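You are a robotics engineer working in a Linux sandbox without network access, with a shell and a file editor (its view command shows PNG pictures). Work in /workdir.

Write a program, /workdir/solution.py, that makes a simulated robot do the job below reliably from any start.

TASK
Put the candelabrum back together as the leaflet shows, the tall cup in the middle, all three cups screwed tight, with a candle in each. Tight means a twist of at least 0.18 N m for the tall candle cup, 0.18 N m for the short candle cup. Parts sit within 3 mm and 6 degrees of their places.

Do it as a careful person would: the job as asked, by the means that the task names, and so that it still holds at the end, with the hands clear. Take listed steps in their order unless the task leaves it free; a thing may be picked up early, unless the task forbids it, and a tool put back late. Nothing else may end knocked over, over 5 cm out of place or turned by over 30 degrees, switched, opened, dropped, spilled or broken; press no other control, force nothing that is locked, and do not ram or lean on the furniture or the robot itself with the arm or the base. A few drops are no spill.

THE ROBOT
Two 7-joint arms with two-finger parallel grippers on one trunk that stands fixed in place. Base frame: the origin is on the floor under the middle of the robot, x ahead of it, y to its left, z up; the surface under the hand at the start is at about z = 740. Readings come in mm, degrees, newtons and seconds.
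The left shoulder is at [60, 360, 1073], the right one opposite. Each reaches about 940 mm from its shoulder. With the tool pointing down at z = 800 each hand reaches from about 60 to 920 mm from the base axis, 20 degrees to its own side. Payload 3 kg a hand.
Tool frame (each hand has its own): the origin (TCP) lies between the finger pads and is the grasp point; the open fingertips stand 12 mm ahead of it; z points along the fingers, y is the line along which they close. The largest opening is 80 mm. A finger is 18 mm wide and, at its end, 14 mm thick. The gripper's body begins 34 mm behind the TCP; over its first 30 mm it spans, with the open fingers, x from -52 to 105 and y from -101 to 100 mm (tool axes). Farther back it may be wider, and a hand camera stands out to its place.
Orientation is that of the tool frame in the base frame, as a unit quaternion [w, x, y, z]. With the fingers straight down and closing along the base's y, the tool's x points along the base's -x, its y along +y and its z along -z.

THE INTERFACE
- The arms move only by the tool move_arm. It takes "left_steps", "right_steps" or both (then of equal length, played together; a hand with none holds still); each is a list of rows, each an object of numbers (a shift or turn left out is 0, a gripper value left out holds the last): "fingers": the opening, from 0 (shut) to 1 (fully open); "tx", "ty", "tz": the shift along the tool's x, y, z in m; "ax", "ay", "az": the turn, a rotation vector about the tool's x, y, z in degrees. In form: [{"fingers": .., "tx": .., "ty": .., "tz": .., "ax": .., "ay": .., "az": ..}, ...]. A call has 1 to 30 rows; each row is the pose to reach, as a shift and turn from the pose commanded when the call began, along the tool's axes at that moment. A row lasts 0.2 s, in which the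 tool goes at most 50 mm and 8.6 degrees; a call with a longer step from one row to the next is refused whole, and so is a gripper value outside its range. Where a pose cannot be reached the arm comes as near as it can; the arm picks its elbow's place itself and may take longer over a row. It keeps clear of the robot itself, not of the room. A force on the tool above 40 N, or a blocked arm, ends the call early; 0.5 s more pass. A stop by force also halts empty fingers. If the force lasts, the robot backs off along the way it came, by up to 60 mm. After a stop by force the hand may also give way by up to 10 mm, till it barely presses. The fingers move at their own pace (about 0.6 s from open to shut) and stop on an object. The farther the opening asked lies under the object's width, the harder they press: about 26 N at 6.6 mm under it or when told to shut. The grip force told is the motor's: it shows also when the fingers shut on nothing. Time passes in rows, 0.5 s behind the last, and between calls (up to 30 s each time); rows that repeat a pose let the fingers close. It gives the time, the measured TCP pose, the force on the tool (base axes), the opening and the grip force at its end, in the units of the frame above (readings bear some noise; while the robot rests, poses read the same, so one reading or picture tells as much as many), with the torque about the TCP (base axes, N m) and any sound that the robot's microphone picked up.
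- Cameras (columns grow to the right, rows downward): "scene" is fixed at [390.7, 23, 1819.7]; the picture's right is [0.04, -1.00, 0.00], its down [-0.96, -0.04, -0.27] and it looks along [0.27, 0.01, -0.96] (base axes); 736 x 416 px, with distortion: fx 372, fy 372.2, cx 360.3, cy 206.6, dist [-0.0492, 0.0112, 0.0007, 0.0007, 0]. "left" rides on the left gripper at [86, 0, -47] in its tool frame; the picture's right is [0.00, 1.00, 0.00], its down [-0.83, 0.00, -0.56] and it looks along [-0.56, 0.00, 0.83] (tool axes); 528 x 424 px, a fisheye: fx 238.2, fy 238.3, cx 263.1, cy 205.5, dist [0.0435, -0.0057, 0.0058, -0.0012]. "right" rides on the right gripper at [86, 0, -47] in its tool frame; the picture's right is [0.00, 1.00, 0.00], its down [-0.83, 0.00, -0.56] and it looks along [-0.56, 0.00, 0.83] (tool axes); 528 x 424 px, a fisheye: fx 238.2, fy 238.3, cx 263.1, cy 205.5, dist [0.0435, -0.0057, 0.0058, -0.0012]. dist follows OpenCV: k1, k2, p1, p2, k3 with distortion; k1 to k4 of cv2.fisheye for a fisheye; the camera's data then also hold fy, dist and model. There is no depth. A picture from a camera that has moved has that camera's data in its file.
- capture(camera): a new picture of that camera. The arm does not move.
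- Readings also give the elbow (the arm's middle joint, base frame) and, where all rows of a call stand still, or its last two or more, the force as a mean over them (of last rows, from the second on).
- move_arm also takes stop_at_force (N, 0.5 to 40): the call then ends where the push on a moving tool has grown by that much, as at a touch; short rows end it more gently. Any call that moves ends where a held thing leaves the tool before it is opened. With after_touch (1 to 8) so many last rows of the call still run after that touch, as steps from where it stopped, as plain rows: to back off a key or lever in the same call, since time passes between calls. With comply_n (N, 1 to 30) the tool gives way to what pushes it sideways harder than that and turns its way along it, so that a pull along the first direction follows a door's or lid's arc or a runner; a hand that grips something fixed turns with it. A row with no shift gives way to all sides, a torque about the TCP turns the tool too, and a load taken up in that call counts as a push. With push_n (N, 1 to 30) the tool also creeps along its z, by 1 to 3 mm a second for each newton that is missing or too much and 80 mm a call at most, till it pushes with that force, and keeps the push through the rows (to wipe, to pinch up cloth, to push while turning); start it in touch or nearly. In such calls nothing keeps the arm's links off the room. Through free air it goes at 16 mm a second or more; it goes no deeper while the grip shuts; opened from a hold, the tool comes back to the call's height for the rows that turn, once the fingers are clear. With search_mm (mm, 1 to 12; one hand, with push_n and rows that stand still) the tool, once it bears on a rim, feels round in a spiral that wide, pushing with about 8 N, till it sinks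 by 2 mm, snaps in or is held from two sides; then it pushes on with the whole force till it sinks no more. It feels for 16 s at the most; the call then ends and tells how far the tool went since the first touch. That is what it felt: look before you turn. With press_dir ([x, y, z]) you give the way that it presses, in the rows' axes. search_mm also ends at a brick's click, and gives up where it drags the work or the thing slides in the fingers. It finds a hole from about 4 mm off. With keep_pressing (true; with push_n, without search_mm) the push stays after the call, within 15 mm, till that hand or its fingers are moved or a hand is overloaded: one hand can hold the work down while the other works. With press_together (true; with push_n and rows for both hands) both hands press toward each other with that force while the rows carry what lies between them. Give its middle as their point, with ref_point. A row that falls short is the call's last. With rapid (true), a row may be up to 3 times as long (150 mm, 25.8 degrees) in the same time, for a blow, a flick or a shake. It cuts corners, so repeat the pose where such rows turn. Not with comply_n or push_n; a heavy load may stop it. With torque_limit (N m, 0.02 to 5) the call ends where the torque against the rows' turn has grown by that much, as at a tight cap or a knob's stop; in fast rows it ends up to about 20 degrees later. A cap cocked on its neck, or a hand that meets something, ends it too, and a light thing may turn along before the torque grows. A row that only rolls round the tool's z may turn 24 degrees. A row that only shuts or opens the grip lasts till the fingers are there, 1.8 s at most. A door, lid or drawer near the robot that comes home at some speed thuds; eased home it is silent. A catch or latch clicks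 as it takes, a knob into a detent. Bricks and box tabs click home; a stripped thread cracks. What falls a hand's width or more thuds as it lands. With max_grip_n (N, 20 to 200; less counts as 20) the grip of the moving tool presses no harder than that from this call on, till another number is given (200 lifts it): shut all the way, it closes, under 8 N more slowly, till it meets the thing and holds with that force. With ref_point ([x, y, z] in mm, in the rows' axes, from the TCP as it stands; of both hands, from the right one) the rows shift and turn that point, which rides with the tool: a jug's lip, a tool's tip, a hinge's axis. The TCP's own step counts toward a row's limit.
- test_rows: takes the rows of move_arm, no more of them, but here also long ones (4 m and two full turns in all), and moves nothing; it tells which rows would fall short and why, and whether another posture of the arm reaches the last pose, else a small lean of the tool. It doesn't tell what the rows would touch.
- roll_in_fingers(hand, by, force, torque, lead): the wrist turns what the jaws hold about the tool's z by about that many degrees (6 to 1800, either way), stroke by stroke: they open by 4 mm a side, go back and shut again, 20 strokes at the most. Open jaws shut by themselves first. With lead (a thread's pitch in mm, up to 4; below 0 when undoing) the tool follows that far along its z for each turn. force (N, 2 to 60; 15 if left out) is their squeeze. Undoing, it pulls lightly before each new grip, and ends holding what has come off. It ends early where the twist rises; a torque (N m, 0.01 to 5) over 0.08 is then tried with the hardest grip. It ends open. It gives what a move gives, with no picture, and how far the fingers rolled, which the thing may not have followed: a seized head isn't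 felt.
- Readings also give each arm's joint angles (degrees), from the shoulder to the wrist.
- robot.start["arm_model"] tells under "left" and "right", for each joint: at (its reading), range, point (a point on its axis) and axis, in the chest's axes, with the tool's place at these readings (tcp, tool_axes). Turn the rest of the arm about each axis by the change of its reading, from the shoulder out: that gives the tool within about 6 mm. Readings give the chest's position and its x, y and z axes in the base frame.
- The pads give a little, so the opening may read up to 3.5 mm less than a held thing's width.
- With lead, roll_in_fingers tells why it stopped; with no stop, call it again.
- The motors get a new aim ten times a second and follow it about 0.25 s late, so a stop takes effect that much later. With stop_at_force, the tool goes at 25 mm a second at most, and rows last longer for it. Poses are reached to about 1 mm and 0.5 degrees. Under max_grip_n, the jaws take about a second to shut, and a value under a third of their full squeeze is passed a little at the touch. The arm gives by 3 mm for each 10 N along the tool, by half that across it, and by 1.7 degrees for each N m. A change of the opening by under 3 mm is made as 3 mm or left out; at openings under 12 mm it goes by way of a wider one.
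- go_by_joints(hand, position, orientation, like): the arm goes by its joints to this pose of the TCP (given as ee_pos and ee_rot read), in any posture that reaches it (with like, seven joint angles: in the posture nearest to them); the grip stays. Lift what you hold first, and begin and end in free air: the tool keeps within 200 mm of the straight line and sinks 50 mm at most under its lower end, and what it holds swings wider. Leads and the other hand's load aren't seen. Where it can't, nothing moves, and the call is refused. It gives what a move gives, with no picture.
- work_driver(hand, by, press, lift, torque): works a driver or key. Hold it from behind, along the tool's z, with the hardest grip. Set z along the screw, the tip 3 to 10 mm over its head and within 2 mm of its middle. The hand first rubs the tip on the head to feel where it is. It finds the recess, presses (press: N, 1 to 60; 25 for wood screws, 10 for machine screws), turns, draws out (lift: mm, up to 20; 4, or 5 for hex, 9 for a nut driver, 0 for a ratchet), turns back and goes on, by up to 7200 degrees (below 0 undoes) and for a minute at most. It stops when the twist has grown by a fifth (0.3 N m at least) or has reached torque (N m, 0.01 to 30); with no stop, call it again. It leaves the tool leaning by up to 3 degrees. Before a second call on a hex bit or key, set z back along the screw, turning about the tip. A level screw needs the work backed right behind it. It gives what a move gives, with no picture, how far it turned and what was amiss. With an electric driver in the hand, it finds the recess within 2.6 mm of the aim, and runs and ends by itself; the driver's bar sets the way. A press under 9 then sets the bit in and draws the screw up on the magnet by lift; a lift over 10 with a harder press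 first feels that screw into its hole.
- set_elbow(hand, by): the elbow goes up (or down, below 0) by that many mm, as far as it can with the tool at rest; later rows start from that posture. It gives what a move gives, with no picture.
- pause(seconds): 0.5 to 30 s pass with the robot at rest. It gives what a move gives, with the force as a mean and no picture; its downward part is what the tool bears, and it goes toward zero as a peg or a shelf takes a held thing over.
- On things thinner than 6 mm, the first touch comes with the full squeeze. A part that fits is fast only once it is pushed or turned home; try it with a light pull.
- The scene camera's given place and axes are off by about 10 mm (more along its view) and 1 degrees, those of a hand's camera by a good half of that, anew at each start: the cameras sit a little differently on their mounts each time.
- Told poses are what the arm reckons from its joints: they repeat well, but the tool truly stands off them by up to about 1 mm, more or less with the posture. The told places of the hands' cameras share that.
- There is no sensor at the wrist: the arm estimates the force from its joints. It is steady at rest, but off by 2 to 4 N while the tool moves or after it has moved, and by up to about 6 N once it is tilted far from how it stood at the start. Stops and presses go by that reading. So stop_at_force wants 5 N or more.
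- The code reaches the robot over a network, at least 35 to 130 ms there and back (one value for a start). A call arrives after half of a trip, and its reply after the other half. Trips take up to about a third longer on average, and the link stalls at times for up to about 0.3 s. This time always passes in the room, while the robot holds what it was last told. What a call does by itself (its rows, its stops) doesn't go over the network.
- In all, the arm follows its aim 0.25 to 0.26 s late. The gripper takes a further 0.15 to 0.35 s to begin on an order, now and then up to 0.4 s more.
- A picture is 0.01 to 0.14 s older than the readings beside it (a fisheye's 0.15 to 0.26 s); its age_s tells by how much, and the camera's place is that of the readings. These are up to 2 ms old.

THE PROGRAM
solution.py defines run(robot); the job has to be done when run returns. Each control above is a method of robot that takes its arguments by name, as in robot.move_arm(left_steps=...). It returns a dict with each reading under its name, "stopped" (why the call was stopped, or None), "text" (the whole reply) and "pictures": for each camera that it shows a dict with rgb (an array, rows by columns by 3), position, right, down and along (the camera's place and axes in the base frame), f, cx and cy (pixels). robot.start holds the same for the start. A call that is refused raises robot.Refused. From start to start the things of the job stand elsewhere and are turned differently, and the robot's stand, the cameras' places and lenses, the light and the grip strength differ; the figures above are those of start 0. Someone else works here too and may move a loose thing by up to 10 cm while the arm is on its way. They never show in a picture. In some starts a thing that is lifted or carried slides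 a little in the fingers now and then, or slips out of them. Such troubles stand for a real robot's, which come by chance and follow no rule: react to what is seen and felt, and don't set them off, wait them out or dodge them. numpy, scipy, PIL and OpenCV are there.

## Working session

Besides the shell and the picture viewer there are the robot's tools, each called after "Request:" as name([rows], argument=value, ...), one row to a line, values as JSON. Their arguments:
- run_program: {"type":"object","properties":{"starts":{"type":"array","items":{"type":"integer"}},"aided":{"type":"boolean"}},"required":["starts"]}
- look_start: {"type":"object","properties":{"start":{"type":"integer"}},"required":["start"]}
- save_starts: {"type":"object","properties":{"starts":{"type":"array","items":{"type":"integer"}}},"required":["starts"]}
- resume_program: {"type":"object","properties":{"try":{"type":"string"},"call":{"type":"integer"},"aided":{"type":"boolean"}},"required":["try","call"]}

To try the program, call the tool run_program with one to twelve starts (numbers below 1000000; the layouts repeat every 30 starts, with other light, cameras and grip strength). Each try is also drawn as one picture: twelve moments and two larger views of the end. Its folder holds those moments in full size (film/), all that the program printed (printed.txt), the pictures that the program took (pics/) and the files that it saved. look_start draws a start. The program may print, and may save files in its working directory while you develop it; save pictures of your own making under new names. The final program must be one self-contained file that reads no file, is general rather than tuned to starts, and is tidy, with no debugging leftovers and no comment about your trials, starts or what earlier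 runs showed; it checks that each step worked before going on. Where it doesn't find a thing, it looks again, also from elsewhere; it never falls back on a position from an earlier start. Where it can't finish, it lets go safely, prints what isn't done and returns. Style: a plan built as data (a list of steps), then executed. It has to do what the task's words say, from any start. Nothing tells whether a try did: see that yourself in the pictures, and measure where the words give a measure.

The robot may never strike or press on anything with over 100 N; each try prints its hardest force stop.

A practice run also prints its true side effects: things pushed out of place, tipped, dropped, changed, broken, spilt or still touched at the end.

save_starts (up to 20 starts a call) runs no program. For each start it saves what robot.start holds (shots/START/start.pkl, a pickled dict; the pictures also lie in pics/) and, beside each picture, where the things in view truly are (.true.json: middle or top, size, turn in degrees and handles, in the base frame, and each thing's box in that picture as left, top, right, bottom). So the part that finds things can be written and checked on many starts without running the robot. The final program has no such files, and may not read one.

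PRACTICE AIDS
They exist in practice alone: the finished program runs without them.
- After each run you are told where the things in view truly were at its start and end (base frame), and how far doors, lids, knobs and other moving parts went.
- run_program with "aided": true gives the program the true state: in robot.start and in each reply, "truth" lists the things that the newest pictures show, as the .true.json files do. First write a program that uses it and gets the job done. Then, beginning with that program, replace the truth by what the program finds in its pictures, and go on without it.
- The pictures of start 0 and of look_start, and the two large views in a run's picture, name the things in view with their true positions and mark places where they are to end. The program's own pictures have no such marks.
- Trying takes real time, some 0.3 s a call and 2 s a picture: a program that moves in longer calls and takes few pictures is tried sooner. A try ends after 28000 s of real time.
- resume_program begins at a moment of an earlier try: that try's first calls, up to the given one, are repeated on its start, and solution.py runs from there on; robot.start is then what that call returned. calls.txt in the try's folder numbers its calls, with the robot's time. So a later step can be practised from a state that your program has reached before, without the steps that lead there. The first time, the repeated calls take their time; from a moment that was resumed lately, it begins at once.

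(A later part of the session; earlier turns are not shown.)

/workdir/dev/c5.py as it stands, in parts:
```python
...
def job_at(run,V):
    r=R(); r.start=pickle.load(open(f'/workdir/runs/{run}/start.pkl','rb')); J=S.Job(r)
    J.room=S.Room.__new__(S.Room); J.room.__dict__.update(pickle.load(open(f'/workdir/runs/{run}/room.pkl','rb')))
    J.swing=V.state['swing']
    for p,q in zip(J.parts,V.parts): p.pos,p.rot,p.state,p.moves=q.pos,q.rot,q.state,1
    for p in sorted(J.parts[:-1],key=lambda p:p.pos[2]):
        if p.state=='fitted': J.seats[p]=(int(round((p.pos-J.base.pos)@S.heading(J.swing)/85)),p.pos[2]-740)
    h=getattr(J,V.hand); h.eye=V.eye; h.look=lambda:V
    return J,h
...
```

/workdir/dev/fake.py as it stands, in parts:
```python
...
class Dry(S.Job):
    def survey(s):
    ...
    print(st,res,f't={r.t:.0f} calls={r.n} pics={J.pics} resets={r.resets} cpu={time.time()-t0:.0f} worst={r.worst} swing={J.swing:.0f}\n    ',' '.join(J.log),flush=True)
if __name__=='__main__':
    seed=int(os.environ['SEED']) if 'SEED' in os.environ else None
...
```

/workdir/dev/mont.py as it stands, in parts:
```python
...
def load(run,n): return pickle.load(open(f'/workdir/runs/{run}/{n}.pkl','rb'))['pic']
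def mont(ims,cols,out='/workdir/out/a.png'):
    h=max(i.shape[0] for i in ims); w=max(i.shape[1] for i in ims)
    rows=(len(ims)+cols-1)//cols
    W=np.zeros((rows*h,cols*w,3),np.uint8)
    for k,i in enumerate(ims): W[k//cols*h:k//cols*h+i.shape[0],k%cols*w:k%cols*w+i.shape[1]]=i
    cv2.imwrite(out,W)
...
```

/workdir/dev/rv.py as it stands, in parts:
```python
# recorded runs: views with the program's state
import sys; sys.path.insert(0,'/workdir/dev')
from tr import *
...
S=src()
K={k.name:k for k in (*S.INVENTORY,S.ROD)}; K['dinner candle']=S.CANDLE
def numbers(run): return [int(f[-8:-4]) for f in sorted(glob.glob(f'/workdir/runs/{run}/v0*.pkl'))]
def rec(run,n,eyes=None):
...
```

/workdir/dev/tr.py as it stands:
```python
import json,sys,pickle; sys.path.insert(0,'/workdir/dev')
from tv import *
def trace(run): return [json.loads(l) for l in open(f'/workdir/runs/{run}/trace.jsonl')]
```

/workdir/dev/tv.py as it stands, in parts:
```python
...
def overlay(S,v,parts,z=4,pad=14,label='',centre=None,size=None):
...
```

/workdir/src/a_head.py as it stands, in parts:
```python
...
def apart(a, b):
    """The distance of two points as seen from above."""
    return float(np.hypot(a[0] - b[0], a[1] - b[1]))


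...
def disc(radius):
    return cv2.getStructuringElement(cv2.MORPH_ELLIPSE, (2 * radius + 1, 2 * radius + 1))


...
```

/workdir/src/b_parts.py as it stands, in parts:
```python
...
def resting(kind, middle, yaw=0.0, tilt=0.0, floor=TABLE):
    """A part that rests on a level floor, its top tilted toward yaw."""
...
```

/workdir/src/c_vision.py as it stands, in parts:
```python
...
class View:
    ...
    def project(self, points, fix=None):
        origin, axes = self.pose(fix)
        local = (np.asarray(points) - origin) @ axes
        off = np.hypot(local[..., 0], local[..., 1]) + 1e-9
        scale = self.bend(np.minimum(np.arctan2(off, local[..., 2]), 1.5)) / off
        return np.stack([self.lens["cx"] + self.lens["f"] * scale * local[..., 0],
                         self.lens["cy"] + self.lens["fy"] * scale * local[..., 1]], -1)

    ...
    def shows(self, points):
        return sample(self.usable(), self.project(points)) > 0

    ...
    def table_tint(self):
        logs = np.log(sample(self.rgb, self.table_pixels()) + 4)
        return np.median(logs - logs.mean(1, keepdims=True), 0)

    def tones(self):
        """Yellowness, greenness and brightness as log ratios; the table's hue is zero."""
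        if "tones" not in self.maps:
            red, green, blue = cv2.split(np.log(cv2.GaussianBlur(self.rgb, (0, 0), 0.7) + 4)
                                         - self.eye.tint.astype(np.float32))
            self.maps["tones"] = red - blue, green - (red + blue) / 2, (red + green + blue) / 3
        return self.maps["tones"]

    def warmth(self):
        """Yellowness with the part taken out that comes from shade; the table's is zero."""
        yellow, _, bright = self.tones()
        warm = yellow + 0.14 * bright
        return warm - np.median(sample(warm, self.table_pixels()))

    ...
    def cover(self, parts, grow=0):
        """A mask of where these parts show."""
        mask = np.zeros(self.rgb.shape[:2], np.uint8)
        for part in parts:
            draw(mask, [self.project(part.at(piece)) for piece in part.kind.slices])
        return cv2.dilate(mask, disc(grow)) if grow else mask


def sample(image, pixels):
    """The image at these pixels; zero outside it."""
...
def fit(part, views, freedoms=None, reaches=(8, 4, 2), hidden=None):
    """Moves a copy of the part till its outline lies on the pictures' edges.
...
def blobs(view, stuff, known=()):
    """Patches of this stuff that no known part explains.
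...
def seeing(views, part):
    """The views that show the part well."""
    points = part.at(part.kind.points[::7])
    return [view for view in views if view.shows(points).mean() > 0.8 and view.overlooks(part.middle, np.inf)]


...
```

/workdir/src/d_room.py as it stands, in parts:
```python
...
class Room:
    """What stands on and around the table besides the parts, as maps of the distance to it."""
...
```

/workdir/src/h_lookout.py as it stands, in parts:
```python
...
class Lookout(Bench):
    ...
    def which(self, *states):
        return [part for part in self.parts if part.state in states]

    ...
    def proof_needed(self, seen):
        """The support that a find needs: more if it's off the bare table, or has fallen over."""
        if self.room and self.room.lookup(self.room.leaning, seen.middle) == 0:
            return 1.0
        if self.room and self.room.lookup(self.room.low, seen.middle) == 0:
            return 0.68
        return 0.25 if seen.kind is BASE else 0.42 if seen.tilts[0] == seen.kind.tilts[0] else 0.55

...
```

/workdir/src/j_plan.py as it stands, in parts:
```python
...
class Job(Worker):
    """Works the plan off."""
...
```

Request:
run_program(starts=[4,6,8,14,17,18,19,21,22,23,24,28], aided=true)

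```text
start 4: the program ran to its end; ended at 52 s after 28 calls; force stops 0; side effects: none; picture: runs/018_start4/film.png
truly, at the start (base frame, mm): marble base middle [643.0, 221.0, 829.0], turned 0.0 degrees; bell foot middle [478.0, 168.0, 750.0], turned -35.0 degrees; fluted stem middle [397.0, 498.0, 760.0], turned 118.0 degrees; ruby glass ball middle [665.0, 472.0, 754.0], turned -6.0 degrees; beaded collar middle [520.0, 323.0, 745.0], turned 133.0 degrees; cross arm middle [779.0, 405.0, 753.0], turned 95.0 degrees; spool neck middle [702.0, 394.0, 749.0], turned 116.0 degrees; drip pan middle [703.0, 73.0, 745.0], turned 158.0 degrees; dinner candle middle [757.0, -13.0, 773.0], turned 132.0 degrees; drip pan middle [512.0, -213.0, 745.0], turned 157.0 degrees; dinner candle middle [785.0, -80.0, 773.0], turned -20.0 degrees; drip pan middle [509.0, 29.0, 745.0], turned -69.0 degrees; dinner candle middle [867.0, -144.0, 773.0], turned -92.0 degrees; tall candle cup middle [558.0, 105.0, 755.0], turned -126.0 degrees; short candle cup middle [544.0, -88.0, 758.0], turned -78.0 degrees; short candle cup middle [624.0, -109.0, 758.0], turned -4.0 degrees
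truly, at the end (base frame, mm): marble base middle [643.0, 221.0, 829.0], turned 0.0 degrees; bell foot middle [478.0, 168.0, 750.0], turned -35.0 degrees; fluted stem middle [397.0, 498.0, 760.0], turned 118.0 degrees; ruby glass ball middle [665.0, 472.0, 754.0], turned -6.0 degrees; beaded collar middle [520.0, 323.0, 745.0], turned 133.0 degrees; cross arm middle [779.0, 405.0, 753.0], turned 95.0 degrees; spool neck middle [702.0, 394.0, 749.0], turned 116.0 degrees; drip pan middle [703.0, 73.0, 745.0], turned 158.0 degrees; dinner candle middle [757.0, -13.0, 773.0], turned 132.0 degrees; drip pan middle [512.0, -213.0, 745.0], turned 157.0 degrees; dinner candle middle [785.0, -80.0, 773.0], turned -20.0 degrees; drip pan middle [509.0, 29.0, 745.0], turned -69.0 degrees; dinner candle middle [867.0, -144.0, 773.0], turned -92.0 degrees; tall candle cup middle [558.0, 105.0, 755.0], turned -126.0 degrees; short candle cup middle [544.0, -88.0, 758.0], turned -78.0 degrees; short candle cup middle [624.0, -109.0, 758.0], turned -4.0 degrees
The candelabrum is put together.
calls 28 t 51.8 real 127

start 6: the program ran to its end; ended at 51 s after 28 calls; force stops 0; side effects: none; picture: runs/018_start6/film.png
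truly, at the start (base frame, mm): marble base middle [660.0, 215.0, 829.0], turned -90.0 degrees; bell foot middle [582.0, 431.0, 750.0], turned 68.0 degrees; fluted stem middle [785.0, 208.0, 760.0], turned 70.0 degrees; ruby glass ball middle [692.0, 327.0, 754.0], turned 166.0 degrees; beaded collar middle [812.0, 269.0, 745.0], turned -84.0 degrees; cross arm middle [831.0, 417.0, 753.0], turned -100.0 degrees; spool neck middle [660.0, 389.0, 749.0], turned -22.0 degrees; drip pan middle [447.0, 222.0, 745.0], turned 77.0 degrees; dinner candle middle [815.0, 119.0, 773.0], turned -143.0 degrees; drip pan middle [617.0, -156.0, 745.0], turned -152.0 degrees; dinner candle middle [480.0, 20.0, 773.0], turned 49.0 degrees; drip pan middle [614.0, -23.0, 745.0], turned -111.0 degrees; dinner candle middle [733.0, -113.0, 773.0], turned 64.0 degrees; tall candle cup middle [533.0, 243.0, 755.0], turned 146.0 degrees; short candle cup middle [616.0, 103.0, 758.0], turned 31.0 degrees; short candle cup middle [690.0, -184.0, 758.0], turned -33.0 degrees
truly, at the end (base frame, mm): marble base middle [660.0, 215.0, 829.0], turned -90.0 degrees; bell foot middle [582.0, 431.0, 750.0], turned 68.0 degrees; fluted stem middle [785.0, 208.0, 760.0], turned 70.0 degrees; ruby glass ball middle [692.0, 327.0, 754.0], turned 166.0 degrees; beaded collar middle [812.0, 269.0, 745.0], turned -84.0 degrees; cross arm middle [831.0, 417.0, 753.0], turned -100.0 degrees; spool neck middle [660.0, 389.0, 749.0], turned -22.0 degrees; drip pan middle [447.0, 222.0, 745.0], turned 77.0 degrees; dinner candle middle [815.0, 119.0, 773.0], turned -143.0 degrees; drip pan middle [617.0, -156.0, 745.0], turned -152.0 degrees; dinner candle middle [480.0, 20.0, 773.0], turned 49.0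 degrees; drip pan middle [614.0, -23.0, 745.0], turned -111.0 degrees; dinner candle middle [733.0, -113.0, 773.0], turned 64.0 degrees; tall candle cup middle [533.0, 243.0, 755.0], turned 146.0 degrees; short candle cup middle [616.0, 103.0, 758.0], turned 31.0 degrees; short candle cup middle [690.0, -184.0, 758.0], turned -33.0 degrees
The candelabrum is put together.
calls 28 t 51.1 real 132

start 8: the program ran to its end; ended at 51 s after 28 calls; force stops 0; side effects: none; picture: runs/018_start8/film.png
truly, at the start (base frame, mm): marble base middle [649.0, 138.0, 829.0], turned -91.0 degrees; bell foot middle [765.0, 461.0, 750.0], turned -85.0 degrees; fluted stem middle [663.0, 409.0, 760.0], turned -24.0 degrees; ruby glass ball middle [779.0, 376.0, 754.0], turned -105.0 degrees; beaded collar middle [445.0, 285.0, 745.0], turned 167.0 degrees; cross arm middle [732.0, 301.0, 753.0], turned -11.0 degrees; spool neck middle [571.0, 275.0, 749.0], turned 42.0 degrees; drip pan middle [472.0, 108.0, 745.0], turned -60.0 degrees; dinner candle middle [751.0, 75.0, 773.0], turned -136.0 degrees; drip pan middle [859.0, 118.0, 745.0], turned -128.0 degrees; dinner candle middle [540.0, 0.0, 773.0], turned -120.0 degrees; drip pan middle [453.0, -190.0, 745.0], turned -51.0 degrees; dinner candle middle [869.0, -158.0, 773.0], turned 92.0 degrees; tall candle cup middle [701.0, 9.0, 755.0], turned -3.0 degrees; short candle cup middle [779.0, 149.0, 758.0], turned -154.0 degrees; short candle cup middle [602.0, -117.0, 758.0], turned 140.0 degrees
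truly, at the end (base frame, mm): marble base middle [649.0, 138.0, 829.0], turned -91.0 degrees; bell foot middle [765.0, 461.0, 750.0], turned -85.0 degrees; fluted stem middle [663.0, 409.0, 760.0], turned -24.0 degrees; ruby glass ball middle [779.0, 376.0, 754.0], turned -105.0 degrees; beaded collar middle [445.0, 285.0, 745.0], turned 167.0 degrees; cross arm middle [732.0, 301.0, 753.0], turned -11.0 degrees; spool neck middle [571.0, 275.0, 749.0], turned 42.0 degrees; drip pan middle [472.0, 108.0, 745.0], turned -60.0 degrees; dinner candle middle [751.0, 75.0, 773.0], turned -136.0 degrees; drip pan middle [859.0, 118.0, 745.0], turned -128.0 degrees; dinner candle middle [540.0, 0.0, 773.0], turned -120.0 degrees; drip pan middle [453.0, -190.0, 745.0], turned -51.0 degrees; dinner candle middle [869.0, -158.0, 773.0], turned 92.0 degrees; tall candle cup middle [701.0, 9.0, 755.0], turned -3.0 degrees; short candle cup middle [779.0, 149.0, 758.0], turned -154.0 degrees; short candle cup middle [602.0, -117.0, 758.0], turned 140.0 degrees
The candelabrum is put together.
calls 28 t 50.8 real 134

start 14: the program ran to its end; ended at 50 s after 28 calls; force stops 0; side effects: none; picture: runs/018_start14/film.png
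truly, at the start (base frame, mm): marble base middle [628.0, 184.0, 829.0], turned -129.0 degrees; bell foot middle [368.0, 187.0, 750.0], turned -74.0 degrees; fluted stem middle [642.0, 387.0, 760.0], turned 39.0 degrees; ruby glass ball middle [491.0, 353.0, 754.0], turned -132.0 degrees; beaded collar middle [596.0, 484.0, 745.0], turned -146.0 degrees; cross arm middle [706.0, 432.0, 753.0], turned 89.0 degrees; spool neck middle [782.0, 248.0, 749.0], turned -130.0 degrees; drip pan middle [499.0, -264.0, 745.0], turned 96.0 degrees; dinner candle middle [796.0, 156.0, 773.0], turned -53.0 degrees; drip pan middle [526.0, -53.0, 745.0], turned 20.0 degrees; dinner candle middle [582.0, -228.0, 773.0], turned 80.0 degrees; drip pan middle [394.0, -81.0, 745.0], turned 160.0 degrees; dinner candle middle [846.0, -69.0, 773.0], turned 123.0 degrees; tall candle cup middle [511.0, 26.0, 755.0], turned -64.0 degrees; short candle cup middle [798.0, 78.0, 758.0], turned -59.0 degrees; short candle cup middle [622.0, -132.0, 758.0], turned 118.0 degrees
truly, at the end (base frame, mm): marble base middle [628.0, 184.0, 829.0], turned -129.0 degrees; bell foot middle [368.0, 187.0, 750.0], turned -74.0 degrees; fluted stem middle [642.0, 387.0, 760.0], turned 39.0 degrees; ruby glass ball middle [491.0, 353.0, 754.0], turned -132.0 degrees; beaded collar middle [596.0, 484.0, 745.0], turned -146.0 degrees; cross arm middle [706.0, 432.0, 753.0], turned 89.0 degrees; spool neck middle [782.0, 248.0, 749.0], turned -130.0 degrees; drip pan middle [499.0, -264.0, 745.0], turned 96.0 degrees; dinner candle middle [796.0, 156.0, 773.0], turned -53.0 degrees; drip pan middle [526.0, -53.0, 745.0], turned 20.0 degrees; dinner candle middle [582.0, -228.0, 773.0], turned 80.0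 degrees; drip pan middle [394.0, -81.0, 745.0], turned 160.0 degrees; dinner candle middle [846.0, -69.0, 773.0], turned 123.0 degrees; tall candle cup middle [511.0, 26.0, 755.0], turned -64.0 degrees; short candle cup middle [798.0, 78.0, 758.0], turned -59.0 degrees; short candle cup middle [622.0, -132.0, 758.0], turned 118.0 degrees
The candelabrum is put together.
calls 28 t 50.1 real 129

start 17: the program ran to its end; ended at 51 s after 28 calls; force stops 0; side effects: none; picture: runs/018_start17/film.png
truly, at the start (base frame, mm): marble base middle [604.0, 190.0, 829.0], turned -9.0 degrees; bell foot middle [470.0, 274.0, 750.0], turned 120.0 degrees; fluted stem middle [512.0, 466.0, 760.0], turned -37.0 degrees; ruby glass ball middle [784.0, 429.0, 754.0], turned 99.0 degrees; beaded collar middle [771.0, 169.0, 745.0], turned -90.0 degrees; cross arm middle [615.0, 387.0, 753.0], turned -175.0 degrees; spool neck middle [654.0, 516.0, 749.0], turned 24.0 degrees; drip pan middle [424.0, 134.0, 745.0], turned -40.0 degrees; dinner candle middle [445.0, -127.0, 773.0], turned 68.0 degrees; drip pan middle [605.0, 10.0, 745.0], turned -145.0 degrees; dinner candle middle [679.0, -76.0, 773.0], turned -23.0 degrees; drip pan middle [526.0, -138.0, 745.0], turned -166.0 degrees; dinner candle middle [648.0, -124.0, 773.0], turned -179.0 degrees; tall candle cup middle [406.0, 4.0, 755.0], turned 112.0 degrees; short candle cup middle [594.0, -118.0, 758.0], turned 24.0 degrees; short candle cup middle [853.0, -130.0, 758.0], turned -166.0 degrees
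truly, at the end (base frame, mm): marble base middle [604.0, 190.0, 829.0], turned -9.0 degrees; bell foot middle [470.0, 274.0, 750.0], turned 120.0 degrees; fluted stem middle [512.0, 466.0, 760.0], turned -37.0 degrees; ruby glass ball middle [784.0, 429.0, 754.0], turned 99.0 degrees; beaded collar middle [771.0, 169.0, 745.0], turned -90.0 degrees; cross arm middle [615.0, 387.0, 753.0], turned -175.0 degrees; spool neck middle [654.0, 516.0, 749.0], turned 24.0 degrees; drip pan middle [424.0, 134.0, 745.0], turned -40.0 degrees; dinner candle middle [445.0, -127.0, 773.0], turned 68.0 degrees; drip pan middle [605.0, 10.0, 745.0], turned -145.0 degrees; dinner candle middle [679.0, -76.0, 773.0], turned -23.0 degrees; drip pan middle [526.0, -138.0, 745.0], turned -166.0 degrees; dinner candle middle [648.0, -124.0, 773.0], turned -179.0 degrees; tall candle cup middle [406.0, 4.0, 755.0], turned 112.0 degrees; short candle cup middle [594.0, -118.0, 758.0], turned 24.0 degrees; short candle cup middle [853.0, -130.0, 758.0], turned -166.0 degrees
The candelabrum is put together.
calls 28 t 51.2 real 127

start 18: the program ran to its end; ended at 199 s after 84 calls; force stops 0; side effects: none; picture: runs/018_start18/film.png
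truly, at the start (base frame, mm): marble base middle [707.0, 179.0, 829.0], turned 94.0 degrees; bell foot middle [571.0, 240.0, 750.0], turned 166.0 degrees; fluted stem middle [701.0, 457.0, 760.0], turned -44.0 degrees; ruby glass ball middle [476.0, 385.0, 754.0], turned -167.0 degrees; beaded collar middle [467.0, 90.0, 745.0], turned 72.0 degrees; cross arm middle [638.0, 361.0, 753.0], turned 0.0 degrees; spool neck middle [534.0, 457.0, 749.0], turned 102.0 degrees; drip pan middle [495.0, 302.0, 745.0], turned -175.0 degrees; dinner candle middle [548.0, 41.0, 773.0], turned -54.0 degrees; drip pan middle [672.0, 48.0, 745.0], turned 15.0 degrees; dinner candle middle [658.0, -28.0, 773.0], turned 92.0 degrees; drip pan middle [361.0, 79.0, 745.0], turned 36.0 degrees; dinner candle middle [788.0, -118.0, 773.0], turned 5.0 degrees; tall candle cup middle [591.0, 126.0, 755.0], turned 78.0 degrees; short candle cup middle [467.0, -83.0, 758.0], turned -126.0 degrees; short candle cup middle [919.0, -149.0, 758.0], turned 153.0 degrees
truly, at the end (base frame, mm): marble base middle [707.0, 179.0, 829.0], turned 94.0 degrees; bell foot middle [571.0, 240.0, 750.0], turned 166.0 degrees; fluted stem middle [701.0, 457.0, 760.0], turned -44.0 degrees; ruby glass ball middle [476.0, 385.0, 754.0], turned -167.0 degrees; beaded collar middle [467.0, 90.0, 745.0], turned 72.0 degrees; cross arm middle [638.0, 361.0, 753.0], turned 0.0 degrees; spool neck middle [534.0, 457.0, 749.0], turned 102.0 degrees; drip pan middle [495.0, 302.0, 745.0], turned -175.0 degrees; dinner candle middle [548.0, 41.0, 773.0], turned -54.0 degrees; drip pan middle [672.0, 48.0, 745.0], turned 15.0 degrees; dinner candle middle [658.0, -28.0, 773.0], turned 92.0 degrees; drip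 pan middle [361.0, 79.0, 745.0], turned 36.0 degrees; dinner candle middle [788.0, -118.0, 773.0], turned 5.0 degrees; tall candle cup middle [591.0, 126.0, 755.0], turned 78.0 degrees; short candle cup middle [467.0, -83.0, 758.0], turned -126.0 degrees; short candle cup middle [919.0, -149.0, 758.0], turned 153.0 degrees
Gave up: can't find the candle. Not done: .
calls 84 t 199.0 real 372

start 19: the program ran to its end; ended at 51 s after 28 calls; force stops 0; side effects: none; picture: runs/018_start19/film.png
truly, at the start (base frame, mm): marble base middle [605.0, 198.0, 829.0], turned -74.0 degrees; bell foot middle [383.0, 280.0, 750.0], turned -179.0 degrees; fluted stem middle [607.0, 326.0, 760.0], turned 169.0 degrees; ruby glass ball middle [721.0, 344.0, 754.0], turned 8.0 degrees; beaded collar middle [401.0, 520.0, 745.0], turned -30.0 degrees; cross arm middle [780.0, 377.0, 753.0], turned 85.0 degrees; spool neck middle [669.0, 393.0, 749.0], turned 2.0 degrees; drip pan middle [456.0, 186.0, 745.0], turned 170.0 degrees; dinner candle middle [729.0, 122.0, 773.0], turned -125.0 degrees; drip pan middle [530.0, -256.0, 745.0], turned -43.0 degrees; dinner candle middle [548.0, -140.0, 773.0], turned -12.0 degrees; drip pan middle [655.0, -150.0, 745.0], turned -86.0 degrees; dinner candle middle [822.0, -228.0, 773.0], turned 95.0 degrees; tall candle cup middle [811.0, 205.0, 755.0], turned 114.0 degrees; short candle cup middle [657.0, -40.0, 758.0], turned -3.0 degrees; short candle cup middle [911.0, -124.0, 758.0], turned -28.0 degrees
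truly, at the end (base frame, mm): marble base middle [605.0, 198.0, 829.0], turned -74.0 degrees; bell foot middle [383.0, 280.0, 750.0], turned -179.0 degrees; fluted stem middle [607.0, 326.0, 760.0], turned 169.0 degrees; ruby glass ball middle [721.0, 344.0, 754.0], turned 8.0 degrees; beaded collar middle [401.0, 520.0, 745.0], turned -30.0 degrees; cross arm middle [780.0, 377.0, 753.0], turned 85.0 degrees; spool neck middle [669.0, 393.0, 749.0], turned 2.0 degrees; drip pan middle [456.0, 186.0, 745.0], turned 170.0 degrees; dinner candle middle [729.0, 122.0, 773.0], turned -125.0 degrees; drip pan middle [530.0, -256.0, 745.0], turned -43.0 degrees; dinner candle middle [548.0, -140.0, 773.0], turned -12.0 degrees; drip pan middle [655.0, -150.0, 745.0], turned -86.0 degrees; dinner candle middle [822.0, -228.0, 773.0], turned 95.0 degrees; tall candle cup middle [811.0, 205.0, 755.0], turned 114.0 degrees; short candle cup middle [657.0, -40.0, 758.0], turned -3.0 degrees; short candle cup middle [911.0, -124.0, 758.0], turned -28.0 degrees
The candelabrum is put together.
calls 28 t 51.4 real 129

start 21: the program ran to its end; ended at 51 s after 28 calls; force stops 0; side effects: none; picture: runs/018_start21/film.png
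truly, at the start (base frame, mm): marble base middle [653.0, 171.0, 829.0], turned 171.0 degrees; bell foot middle [497.0, 413.0, 750.0], turned 64.0 degrees; fluted stem middle [783.0, 521.0, 760.0], turned 10.0 degrees; ruby glass ball middle [356.0, 448.0, 754.0], turned 67.0 degrees; beaded collar middle [846.0, 192.0, 745.0], turned -56.0 degrees; cross arm middle [743.0, 354.0, 753.0], turned -49.0 degrees; spool neck middle [609.0, 394.0, 749.0], turned -40.0 degrees; drip pan middle [377.0, 107.0, 745.0], turned 25.0 degrees; dinner candle middle [880.0, 60.0, 773.0], turned -157.0 degrees; drip pan middle [521.0, 177.0, 745.0], turned -89.0 degrees; dinner candle middle [661.0, 42.0, 773.0], turned -6.0 degrees; drip pan middle [498.0, 55.0, 745.0], turned 165.0 degrees; dinner candle middle [912.0, -82.0, 773.0], turned -165.0 degrees; tall candle cup middle [773.0, 115.0, 755.0], turned 176.0 degrees; short candle cup middle [711.0, 11.0, 758.0], turned 153.0 degrees; short candle cup middle [704.0, -82.0, 758.0], turned -6.0 degrees
truly, at the end (base frame, mm): marble base middle [653.0, 171.0, 829.0], turned 171.0 degrees; bell foot middle [497.0, 413.0, 750.0], turned 64.0 degrees; fluted stem middle [783.0, 521.0, 760.0], turned 10.0 degrees; ruby glass ball middle [356.0, 448.0, 754.0], turned 67.0 degrees; beaded collar middle [846.0, 192.0, 745.0], turned -56.0 degrees; cross arm middle [743.0, 354.0, 753.0], turned -49.0 degrees; spool neck middle [609.0, 394.0, 749.0], turned -40.0 degrees; drip pan middle [377.0, 107.0, 745.0], turned 25.0 degrees; dinner candle middle [880.0, 60.0, 773.0], turned -157.0 degrees; drip pan middle [521.0, 177.0, 745.0], turned -89.0 degrees; dinner candle middle [661.0, 42.0, 773.0], turned -6.0 degrees; drip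 pan middle [498.0, 55.0, 745.0], turned 165.0 degrees; dinner candle middle [912.0, -82.0, 773.0], turned -165.0 degrees; tall candle cup middle [773.0, 115.0, 755.0], turned 176.0 degrees; short candle cup middle [711.0, 11.0, 758.0], turned 153.0 degrees; short candle cup middle [704.0, -82.0, 758.0], turned -6.0 degrees
The candelabrum is put together.
calls 28 t 50.6 real 133

start 22: the program ran to its end; ended at 51 s after 28 calls; force stops 0; side effects: none; picture: runs/018_start22/film.png
truly, at the start (base frame, mm): marble base middle [616.0, 249.0, 829.0], turned 7.0 degrees; bell foot middle [663.0, 558.0, 750.0], turned 22.0 degrees; fluted stem middle [654.0, 432.0, 760.0], turned -127.0 degrees; ruby glass ball middle [610.0, 371.0, 754.0], turned -50.0 degrees; beaded collar middle [745.0, 365.0, 745.0], turned 81.0 degrees; cross arm middle [808.0, 412.0, 753.0], turned -90.0 degrees; spool neck middle [463.0, 211.0, 749.0], turned -27.0 degrees; drip pan middle [482.0, 96.0, 745.0], turned 1.0 degrees; dinner candle middle [604.0, 42.0, 773.0], turned -1.0 degrees; drip pan middle [617.0, 112.0, 745.0], turned -2.0 degrees; dinner candle middle [512.0, -105.0, 773.0], turned -2.0 degrees; drip pan middle [794.0, 243.0, 745.0], turned -9.0 degrees; dinner candle middle [598.0, -140.0, 773.0], turned -44.0 degrees; tall candle cup middle [834.0, 159.0, 755.0], turned -172.0 degrees; short candle cup middle [656.0, -32.0, 758.0], turned 77.0 degrees; short candle cup middle [681.0, -104.0, 758.0], turned -40.0 degrees
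truly, at the end (base frame, mm): marble base middle [616.0, 249.0, 829.0], turned 7.0 degrees; bell foot middle [663.0, 558.0, 750.0], turned 22.0 degrees; fluted stem middle [654.0, 432.0, 760.0], turned -127.0 degrees; ruby glass ball middle [610.0, 371.0, 754.0], turned -50.0 degrees; beaded collar middle [745.0, 365.0, 745.0], turned 81.0 degrees; cross arm middle [808.0, 412.0, 753.0], turned -90.0 degrees; spool neck middle [463.0, 211.0, 749.0], turned -27.0 degrees; drip pan middle [482.0, 96.0, 745.0], turned 1.0 degrees; dinner candle middle [604.0, 42.0, 773.0], turned -1.0 degrees; drip pan middle [617.0, 112.0, 745.0], turned -2.0 degrees; dinner candle middle [512.0, -105.0, 773.0], turned -2.0 degrees; drip pan middle [794.0, 243.0, 745.0], turned -9.0 degrees; dinner candle middle [598.0, -140.0, 773.0], turned -44.0 degrees; tall candle cup middle [834.0, 159.0, 755.0], turned -172.0 degrees; short candle cup middle [656.0, -32.0, 758.0], turned 77.0 degrees; short candle cup middle [681.0, -104.0, 758.0], turned -40.0 degrees
The candelabrum is put together.
calls 28 t 51.2 real 135

start 23: the program ran to its end; ended at 52 s after 28 calls; force stops 0; side effects: none; picture: runs/018_start23/film.png
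truly, at the start (base frame, mm): marble base middle [597.0, 231.0, 829.0], turned -88.0 degrees; bell foot middle [766.0, 232.0, 750.0], turned 132.0 degrees; fluted stem middle [542.0, 374.0, 760.0], turned -35.0 degrees; ruby glass ball middle [476.0, 466.0, 754.0], turned 97.0 degrees; beaded collar middle [577.0, 461.0, 745.0], turned 102.0 degrees; cross arm middle [741.0, 437.0, 753.0], turned 170.0 degrees; spool neck middle [825.0, 366.0, 749.0], turned -119.0 degrees; drip pan middle [607.0, 56.0, 745.0], turned 140.0 degrees; dinner candle middle [472.0, 130.0, 773.0], turned 20.0 degrees; drip pan middle [560.0, -102.0, 745.0], turned 57.0 degrees; dinner candle middle [469.0, -157.0, 773.0], turned -85.0 degrees; drip pan middle [451.0, -49.0, 745.0], turned 101.0 degrees; dinner candle middle [534.0, -163.0, 773.0], turned 83.0 degrees; tall candle cup middle [695.0, 121.0, 755.0], turned 163.0 degrees; short candle cup middle [772.0, 106.0, 758.0], turned -177.0 degrees; short candle cup middle [842.0, -210.0, 758.0], turned 110.0 degrees
truly, at the end (base frame, mm): marble base middle [597.0, 231.0, 829.0], turned -88.0 degrees; bell foot middle [766.0, 232.0, 750.0], turned 132.0 degrees; fluted stem middle [542.0, 374.0, 760.0], turned -35.0 degrees; ruby glass ball middle [476.0, 466.0, 754.0], turned 97.0 degrees; beaded collar middle [577.0, 461.0, 745.0], turned 102.0 degrees; cross arm middle [741.0, 437.0, 753.0], turned 170.0 degrees; spool neck middle [825.0, 366.0, 749.0], turned -119.0 degrees; drip pan middle [607.0, 56.0, 745.0], turned 140.0 degrees; dinner candle middle [472.0, 130.0, 773.0], turned 20.0 degrees; drip pan middle [560.0, -102.0, 745.0], turned 57.0 degrees; dinner candle middle [469.0, -157.0, 773.0], turned -85.0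 degrees; drip pan middle [451.0, -49.0, 745.0], turned 101.0 degrees; dinner candle middle [534.0, -163.0, 773.0], turned 83.0 degrees; tall candle cup middle [695.0, 121.0, 755.0], turned 163.0 degrees; short candle cup middle [772.0, 106.0, 758.0], turned -177.0 degrees; short candle cup middle [842.0, -210.0, 758.0], turned 110.0 degrees
The candelabrum is put together.
calls 28 t 51.5 real 133

start 24: the program ran to its end; ended at 52 s after 28 calls; force stops 0; side effects: none; picture: runs/018_start24/film.png
truly, at the start (base frame, mm): marble base middle [721.0, 166.0, 829.0], turned -102.0 degrees; bell foot middle [570.0, 273.0, 750.0], turned -38.0 degrees; fluted stem middle [513.0, 513.0, 760.0], turned 21.0 degrees; ruby glass ball middle [571.0, 417.0, 754.0], turned -39.0 degrees; beaded collar middle [608.0, 498.0, 745.0], turned 44.0 degrees; cross arm middle [777.0, 435.0, 753.0], turned -88.0 degrees; spool neck middle [394.0, 236.0, 749.0], turned -47.0 degrees; drip pan middle [594.0, 37.0, 745.0], turned 96.0 degrees; dinner candle middle [593.0, 117.0, 773.0], turned 176.0 degrees; drip pan middle [423.0, -57.0, 745.0], turned -126.0 degrees; dinner candle middle [603.0, -21.0, 773.0], turned 14.0 degrees; drip pan middle [487.0, -159.0, 745.0], turned 11.0 degrees; dinner candle middle [655.0, 48.0, 773.0], turned 173.0 degrees; tall candle cup middle [456.0, 148.0, 755.0], turned 177.0 degrees; short candle cup middle [453.0, 225.0, 758.0], turned -173.0 degrees; short candle cup middle [563.0, -98.0, 758.0], turned -9.0 degrees
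truly, at the end (base frame, mm): marble base middle [721.0, 166.0, 829.0], turned -102.0 degrees; bell foot middle [570.0, 273.0, 750.0], turned -38.0 degrees; fluted stem middle [513.0, 513.0, 760.0], turned 21.0 degrees; ruby glass ball middle [571.0, 417.0, 754.0], turned -39.0 degrees; beaded collar middle [608.0, 498.0, 745.0], turned 44.0 degrees; cross arm middle [777.0, 435.0, 753.0], turned -88.0 degrees; spool neck middle [394.0, 236.0, 749.0], turned -47.0 degrees; drip pan middle [594.0, 37.0, 745.0], turned 96.0 degrees; dinner candle middle [593.0, 117.0, 773.0], turned 176.0 degrees; drip pan middle [423.0, -57.0, 745.0], turned -126.0 degrees; dinner candle middle [603.0, -21.0, 773.0], turned 14.0 degrees; drip pan middle [487.0, -159.0, 745.0], turned 11.0 degrees; dinner candle middle [655.0, 48.0, 773.0], turned 173.0 degrees; tall candle cup middle [456.0, 148.0, 755.0], turned 177.0 degrees; short candle cup middle [453.0, 225.0, 758.0], turned -173.0 degrees; short candle cup middle [563.0, -98.0, 758.0], turned -9.0 degrees
The candelabrum is put together.
calls 28 t 52.1 real 130

start 28: the program ran to its end; ended at 52 s after 28 calls; force stops 0; side effects: none; picture: runs/018_start28/film.png
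truly, at the start (base frame, mm): marble base middle [610.0, 265.0, 829.0], turned -90.0 degrees; bell foot middle [612.0, 399.0, 750.0], turned 35.0 degrees; fluted stem middle [777.0, 307.0, 760.0], turned -9.0 degrees; ruby glass ball middle [483.0, 309.0, 754.0], turned -158.0 degrees; beaded collar middle [452.0, 181.0, 745.0], turned -36.0 degrees; cross arm middle [664.0, 566.0, 753.0], turned -22.0 degrees; spool neck middle [495.0, 468.0, 749.0], turned 81.0 degrees; drip pan middle [616.0, 108.0, 745.0], turned 136.0 degrees; dinner candle middle [718.0, 321.0, 773.0], turned 170.0 degrees; drip pan middle [669.0, -38.0, 745.0], turned 70.0 degrees; dinner candle middle [841.0, 14.0, 773.0], turned -35.0 degrees; drip pan middle [501.0, 46.0, 745.0], turned -86.0 degrees; dinner candle middle [488.0, -37.0, 773.0], turned 151.0 degrees; tall candle cup middle [744.0, 242.0, 755.0], turned -114.0 degrees; short candle cup middle [774.0, 166.0, 758.0], turned -147.0 degrees; short candle cup middle [606.0, -23.0, 758.0], turned 90.0 degrees
truly, at the end (base frame, mm): marble base middle [610.0, 265.0, 829.0], turned -90.0 degrees; bell foot middle [612.0, 399.0, 750.0], turned 35.0 degrees; fluted stem middle [777.0, 307.0, 760.0], turned -9.0 degrees; ruby glass ball middle [483.0, 309.0, 754.0], turned -158.0 degrees; beaded collar middle [452.0, 181.0, 745.0], turned -36.0 degrees; cross arm middle [664.0, 566.0, 753.0], turned -22.0 degrees; spool neck middle [495.0, 468.0, 749.0], turned 81.0 degrees; drip pan middle [616.0, 108.0, 745.0], turned 136.0 degrees; dinner candle middle [718.0, 321.0, 773.0], turned 170.0 degrees; drip pan middle [669.0, -38.0, 745.0], turned 70.0 degrees; dinner candle middle [841.0, 14.0, 773.0], turned -35.0 degrees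; drip pan middle [501.0, 46.0, 745.0], turned -86.0 degrees; dinner candle middle [488.0, -37.0, 773.0], turned 151.0 degrees; tall candle cup middle [744.0, 242.0, 755.0], turned -114.0 degrees; short candle cup middle [774.0, 166.0, 758.0], turned -147.0 degrees; short candle cup middle [606.0, -23.0, 758.0], turned 90.0 degrees
The candelabrum is put together.
calls 28 t 51.7 real 127
```

```bash
cd /workdir && export OMP_NUM_THREADS=1 && for s in 4 6 8 14 17 19 21 22 23 24 28; do cp runs/018_start$s/room.pkl out/room$s.pkl; done; cat > dev/sv.py <<'E'
# replays the survey on recorded views and compares with the truth
import sys; sys.path.insert(0,'/workdir/dev')
from rv import *
class R: pass
class Done(Exception): pass
def replay(run):
    r=R(); r.start=pickle.load(open(f'/workdir/runs/{run}/start.pkl','rb')); J=S.Job(r); ns=numbers(run)[:12]; Vs=[]
    eyes={h.name:h.eye for h in J.hands}
    def look():
        Vs.append(rec(run,ns[len(Vs)],eyes)); return Vs[-1]
    for h in J.hands: h.look=look
    J.travel=lambda *a:None; J.find_lost=lambda h:None
    J.survey(); J.views=Vs
    T={}
    for V in Vs:
        for t in V.truth or []:
            if t['name'] in K: T[t['name'],tuple(t['centre'])]=t
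    J.T=list(T.values())
    return J
if __name__=='__main__':
  for run in sys.argv[1:]:
    t0=time.time(); J=replay(run); errs=[]
    for p in J.which('loose'):
        errs.append((round(min(S.apart(p.middle,t['centre']) for t in J.T if K[t['name']] is p.kind),1),p.kind.name))
    print(run,f'{time.time()-t0:.0f}s lost',[p.kind.name for p in J.which('lost')],sorted(errs)[-2:],'wall',J.room.wall,flush=True)
E
grep 'candle@\|!!' runs/018_start18/log.txt | cut -c1-150; cat > dev/c6.py <<'E'
import sys; sys.path.insert(0,'/workdir/dev')
from sv import *
J=replay('018_start18')
miss=[t for t in J.T if K[t['name']] is S.CANDLE and all(S.apart(p.pos,t['centre'])>10 for p in J.which('loose'))]; print(miss)
p=S.resting(S.CANDLE,miss[0]['centre']); ims=[]
for V in S.seeing(J.views,p):
    print(V.n,S.fit(p,[V],reaches=(4,2))[1], [ (m.round(),a) for m,a,_ in S.blobs(V,'wax') if np.linalg.norm(m-V.project(p.middle))<30], V.cover([p]).sum())
    ims.append(overlay(S,V,[p],z=-300,pad=30,label=str(V.n)))
print(S.fit(p,S.seeing(J.views,p))[1],J.proof_needed(p))
mont(ims,5)
E
python dev/c6.py
```

```text
[28 t=51]    put lost candle@[-500.0, 0.0, 740.0] -> candle@[787.0, -117.9, 740.0] [0. 0. 1.]
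[28 t=51]    put lost candle@[-500.0, 0.0, 740.0] -> candle@[548.0, 40.8, 740.0] [0. 0. 1.]
[{'name': 'dinner candle', 'centre': [658.0, -28.0, 773.0], 'size': [20.0, 20.0, 66.0], 'yaw': 92.0, 'tilt': 0, 'foot_top_z': [740.0, 806.0]}]
3 0.4009060045010973 [(array([335., 314.]), 66), (array([327., 332.]), 87)] 319
5 0.6148735762037737 [] 344
7 0.6991212589731295 [(array([314., 246.]), 53)] 356
9 0.6303717114510805 [(array([344., 144.]), 75)] 349
11 0.6092443810296301 [(array([318., 135.]), 176), (array([297., 141.]), 44)] 281
16 0.3334845721169576 [(array([ 64., 295.]), 982)] 277
18 0.3721662226040949 [(array([356., 333.]), 63), (array([329., 354.]), 858)] 277
20 0.421902321026914 [(array([225., 297.]), 132), (array([235., 335.]), 1083)] 282
22 0.45487112250444167 [] 359
28 0.462095236696773 [] 418
0.49963716726515706 0.42
```

View /workdir/out/a.png

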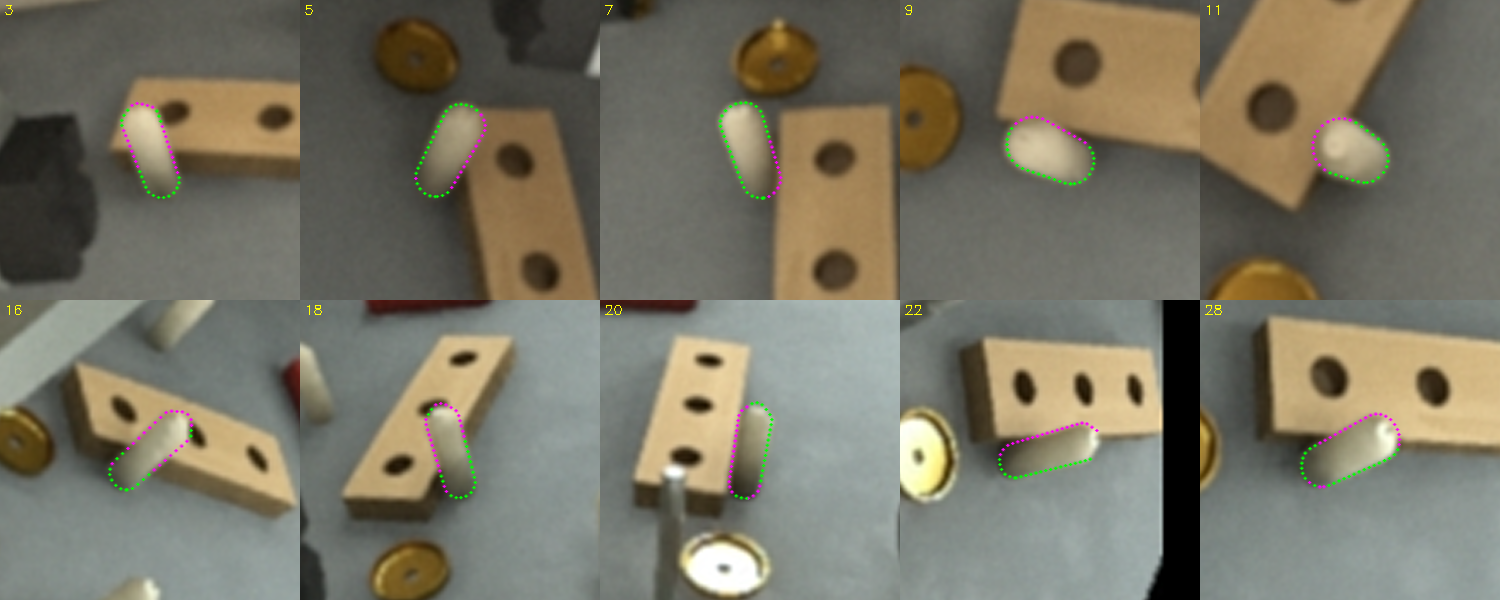

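```bash
cd /workdir && export OMP_NUM_THREADS=1 && cat > dev/c6.py <<'E'
import sys; sys.path.insert(0,'/workdir/dev')
from rv import *
for run in sorted(glob.glob('/workdir/runs/01[378]_*')):
    run=run.split('/')[-1]
    if not glob.glob(f'/workdir/runs/{run}/room.pkl'): continue
    room=S.Room.__new__(S.Room); room.__dict__.update(pickle.load(open(f'/workdir/runs/{run}/room.pkl','rb')))
    inner=cv2.erode(room.masks[0].astype(np.uint8),S.disc(6))>0; xy=np.argwhere(inner)*2.5+room.CORNER; xy=xy[(xy[:,1]>-300)&(xy[:,0]<930)&(xy[:,1]<300)]; P=np.c_[xy,np.full(len(xy),762)]
    out=''
    Vs=[rec(run,n) for n in numbers(run)[:12]]
    for h in('right','left'):
        vs=[v for v in Vs if v.hand==h]; tint=np.median([v.table_tint() for v in vs],0); wax=[];wood=[]
        for V in vs:
            V.eye.tint=tint; w=V.warmth(); g=V.tones()[1]
            for t in V.truth:
                if t['name']=='dinner candle':
                    p=S.resting(S.CANDLE,t['centre'])
                    if S.seeing([V],p): wax.append(w[cv2.erode(V.cover([p]),S.disc(3))>0])
            px=V.project(P[V.shows(P)]); a,b=S.sample(w,px),S.sample(g,px); wood.append(a[(b>-0.15)&(a>0.15)])
        wax,wood=np.concatenate(wax),np.concatenate(wood)
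        out+=f' {h} wax {np.percentile(wax,[10,50,90])} wood {np.percentile(wood,[15,50]) if len(wood) else None}'
    print(run,out)
E
python dev/c6.py
```

```text
013_start0  right wax [0.22 0.26 0.29] wood [0.48 0.57] left wax [0.19 0.27 0.29] wood [0.49 0.53]
013_start2  right wax [0.16 0.25 0.29] wood [0.5  0.58] left wax [0.2  0.26 0.29] wood [0.44 0.53]
013_start5  right wax [0.02 0.22 0.27] wood [0.53 0.58] left wax [0.12 0.25 0.31] wood [0.49 0.54]
013_start9  right wax [0.09 0.23 0.29] wood [0.53 0.57] left wax [0.16 0.26 0.31] wood [0.38 0.52]
017_start0  right wax [0.22 0.26 0.29] wood [0.47 0.57] left wax [0.19 0.26 0.29] wood [0.49 0.53]
017_start10  right wax [0.21 0.26 0.3 ] wood [0.46 0.56] left wax [0.15 0.26 0.31] wood [0.49 0.53]
017_start13  right wax [0.05 0.26 0.3 ] wood [0.47 0.57] left wax [0.21 0.26 0.3 ] wood [0.45 0.52]
017_start25  right wax [0.1  0.23 0.27] wood [0.45 0.59] left wax [-0.    0.1   0.27] wood [0.5  0.54]
018_start14  right wax [0.12 0.26 0.29] wood [0.54 0.57] left wax [0.11 0.25 0.3 ] wood [0.48 0.53]
018_start17  right wax [0.09 0.23 0.27] wood [0.52 0.56] left wax [0.18 0.26 0.3 ] wood [0.49 0.54]
018_start19  right wax [0.07 0.24 0.28] wood [0.53 0.56] left wax [0.14 0.25 0.31] wood [0.46 0.53]
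018_start21  right wax [0.09 0.26 0.3 ] wood [0.36 0.59] left wax [0.06 0.22 0.3 ] wood [0.51 0.54]
018_start22  right wax [0.07 0.23 0.28] wood [0.5  0.59] left wax [0.15 0.25 0.29] wood [0.31 0.54]
018_start23  right wax [0.1  0.22 0.27] wood [0.52 0.58] left wax [0.07 0.23 0.28] wood [0.21 0.49]
018_start24  right wax [0.12 0.23 0.26] wood [0.49 0.57] left wax [0.03 0.21 0.28] wood [0.42 0.53]
018_start28  right wax [0.01 0.21 0.28] wood [0.54 0.58] left wax [0.02 0.23 0.29] wood [0.5  0.54]
018_start4  right wax [0.17 0.27 0.32] wood [0.53 0.57] left wax [0.25 0.3  0.34] wood [0.46 0.52]
018_start6  right wax [0.18 0.25 0.29] wood [0.52 0.58] left wax [0.06 0.24 0.3 ] wood [0.37 0.53]
018_start8  right wax [0.07 0.25 0.3 ] wood [0.53 0.59] left wax [0.16 0.26 0.29] wood [0.47 0.53]
```

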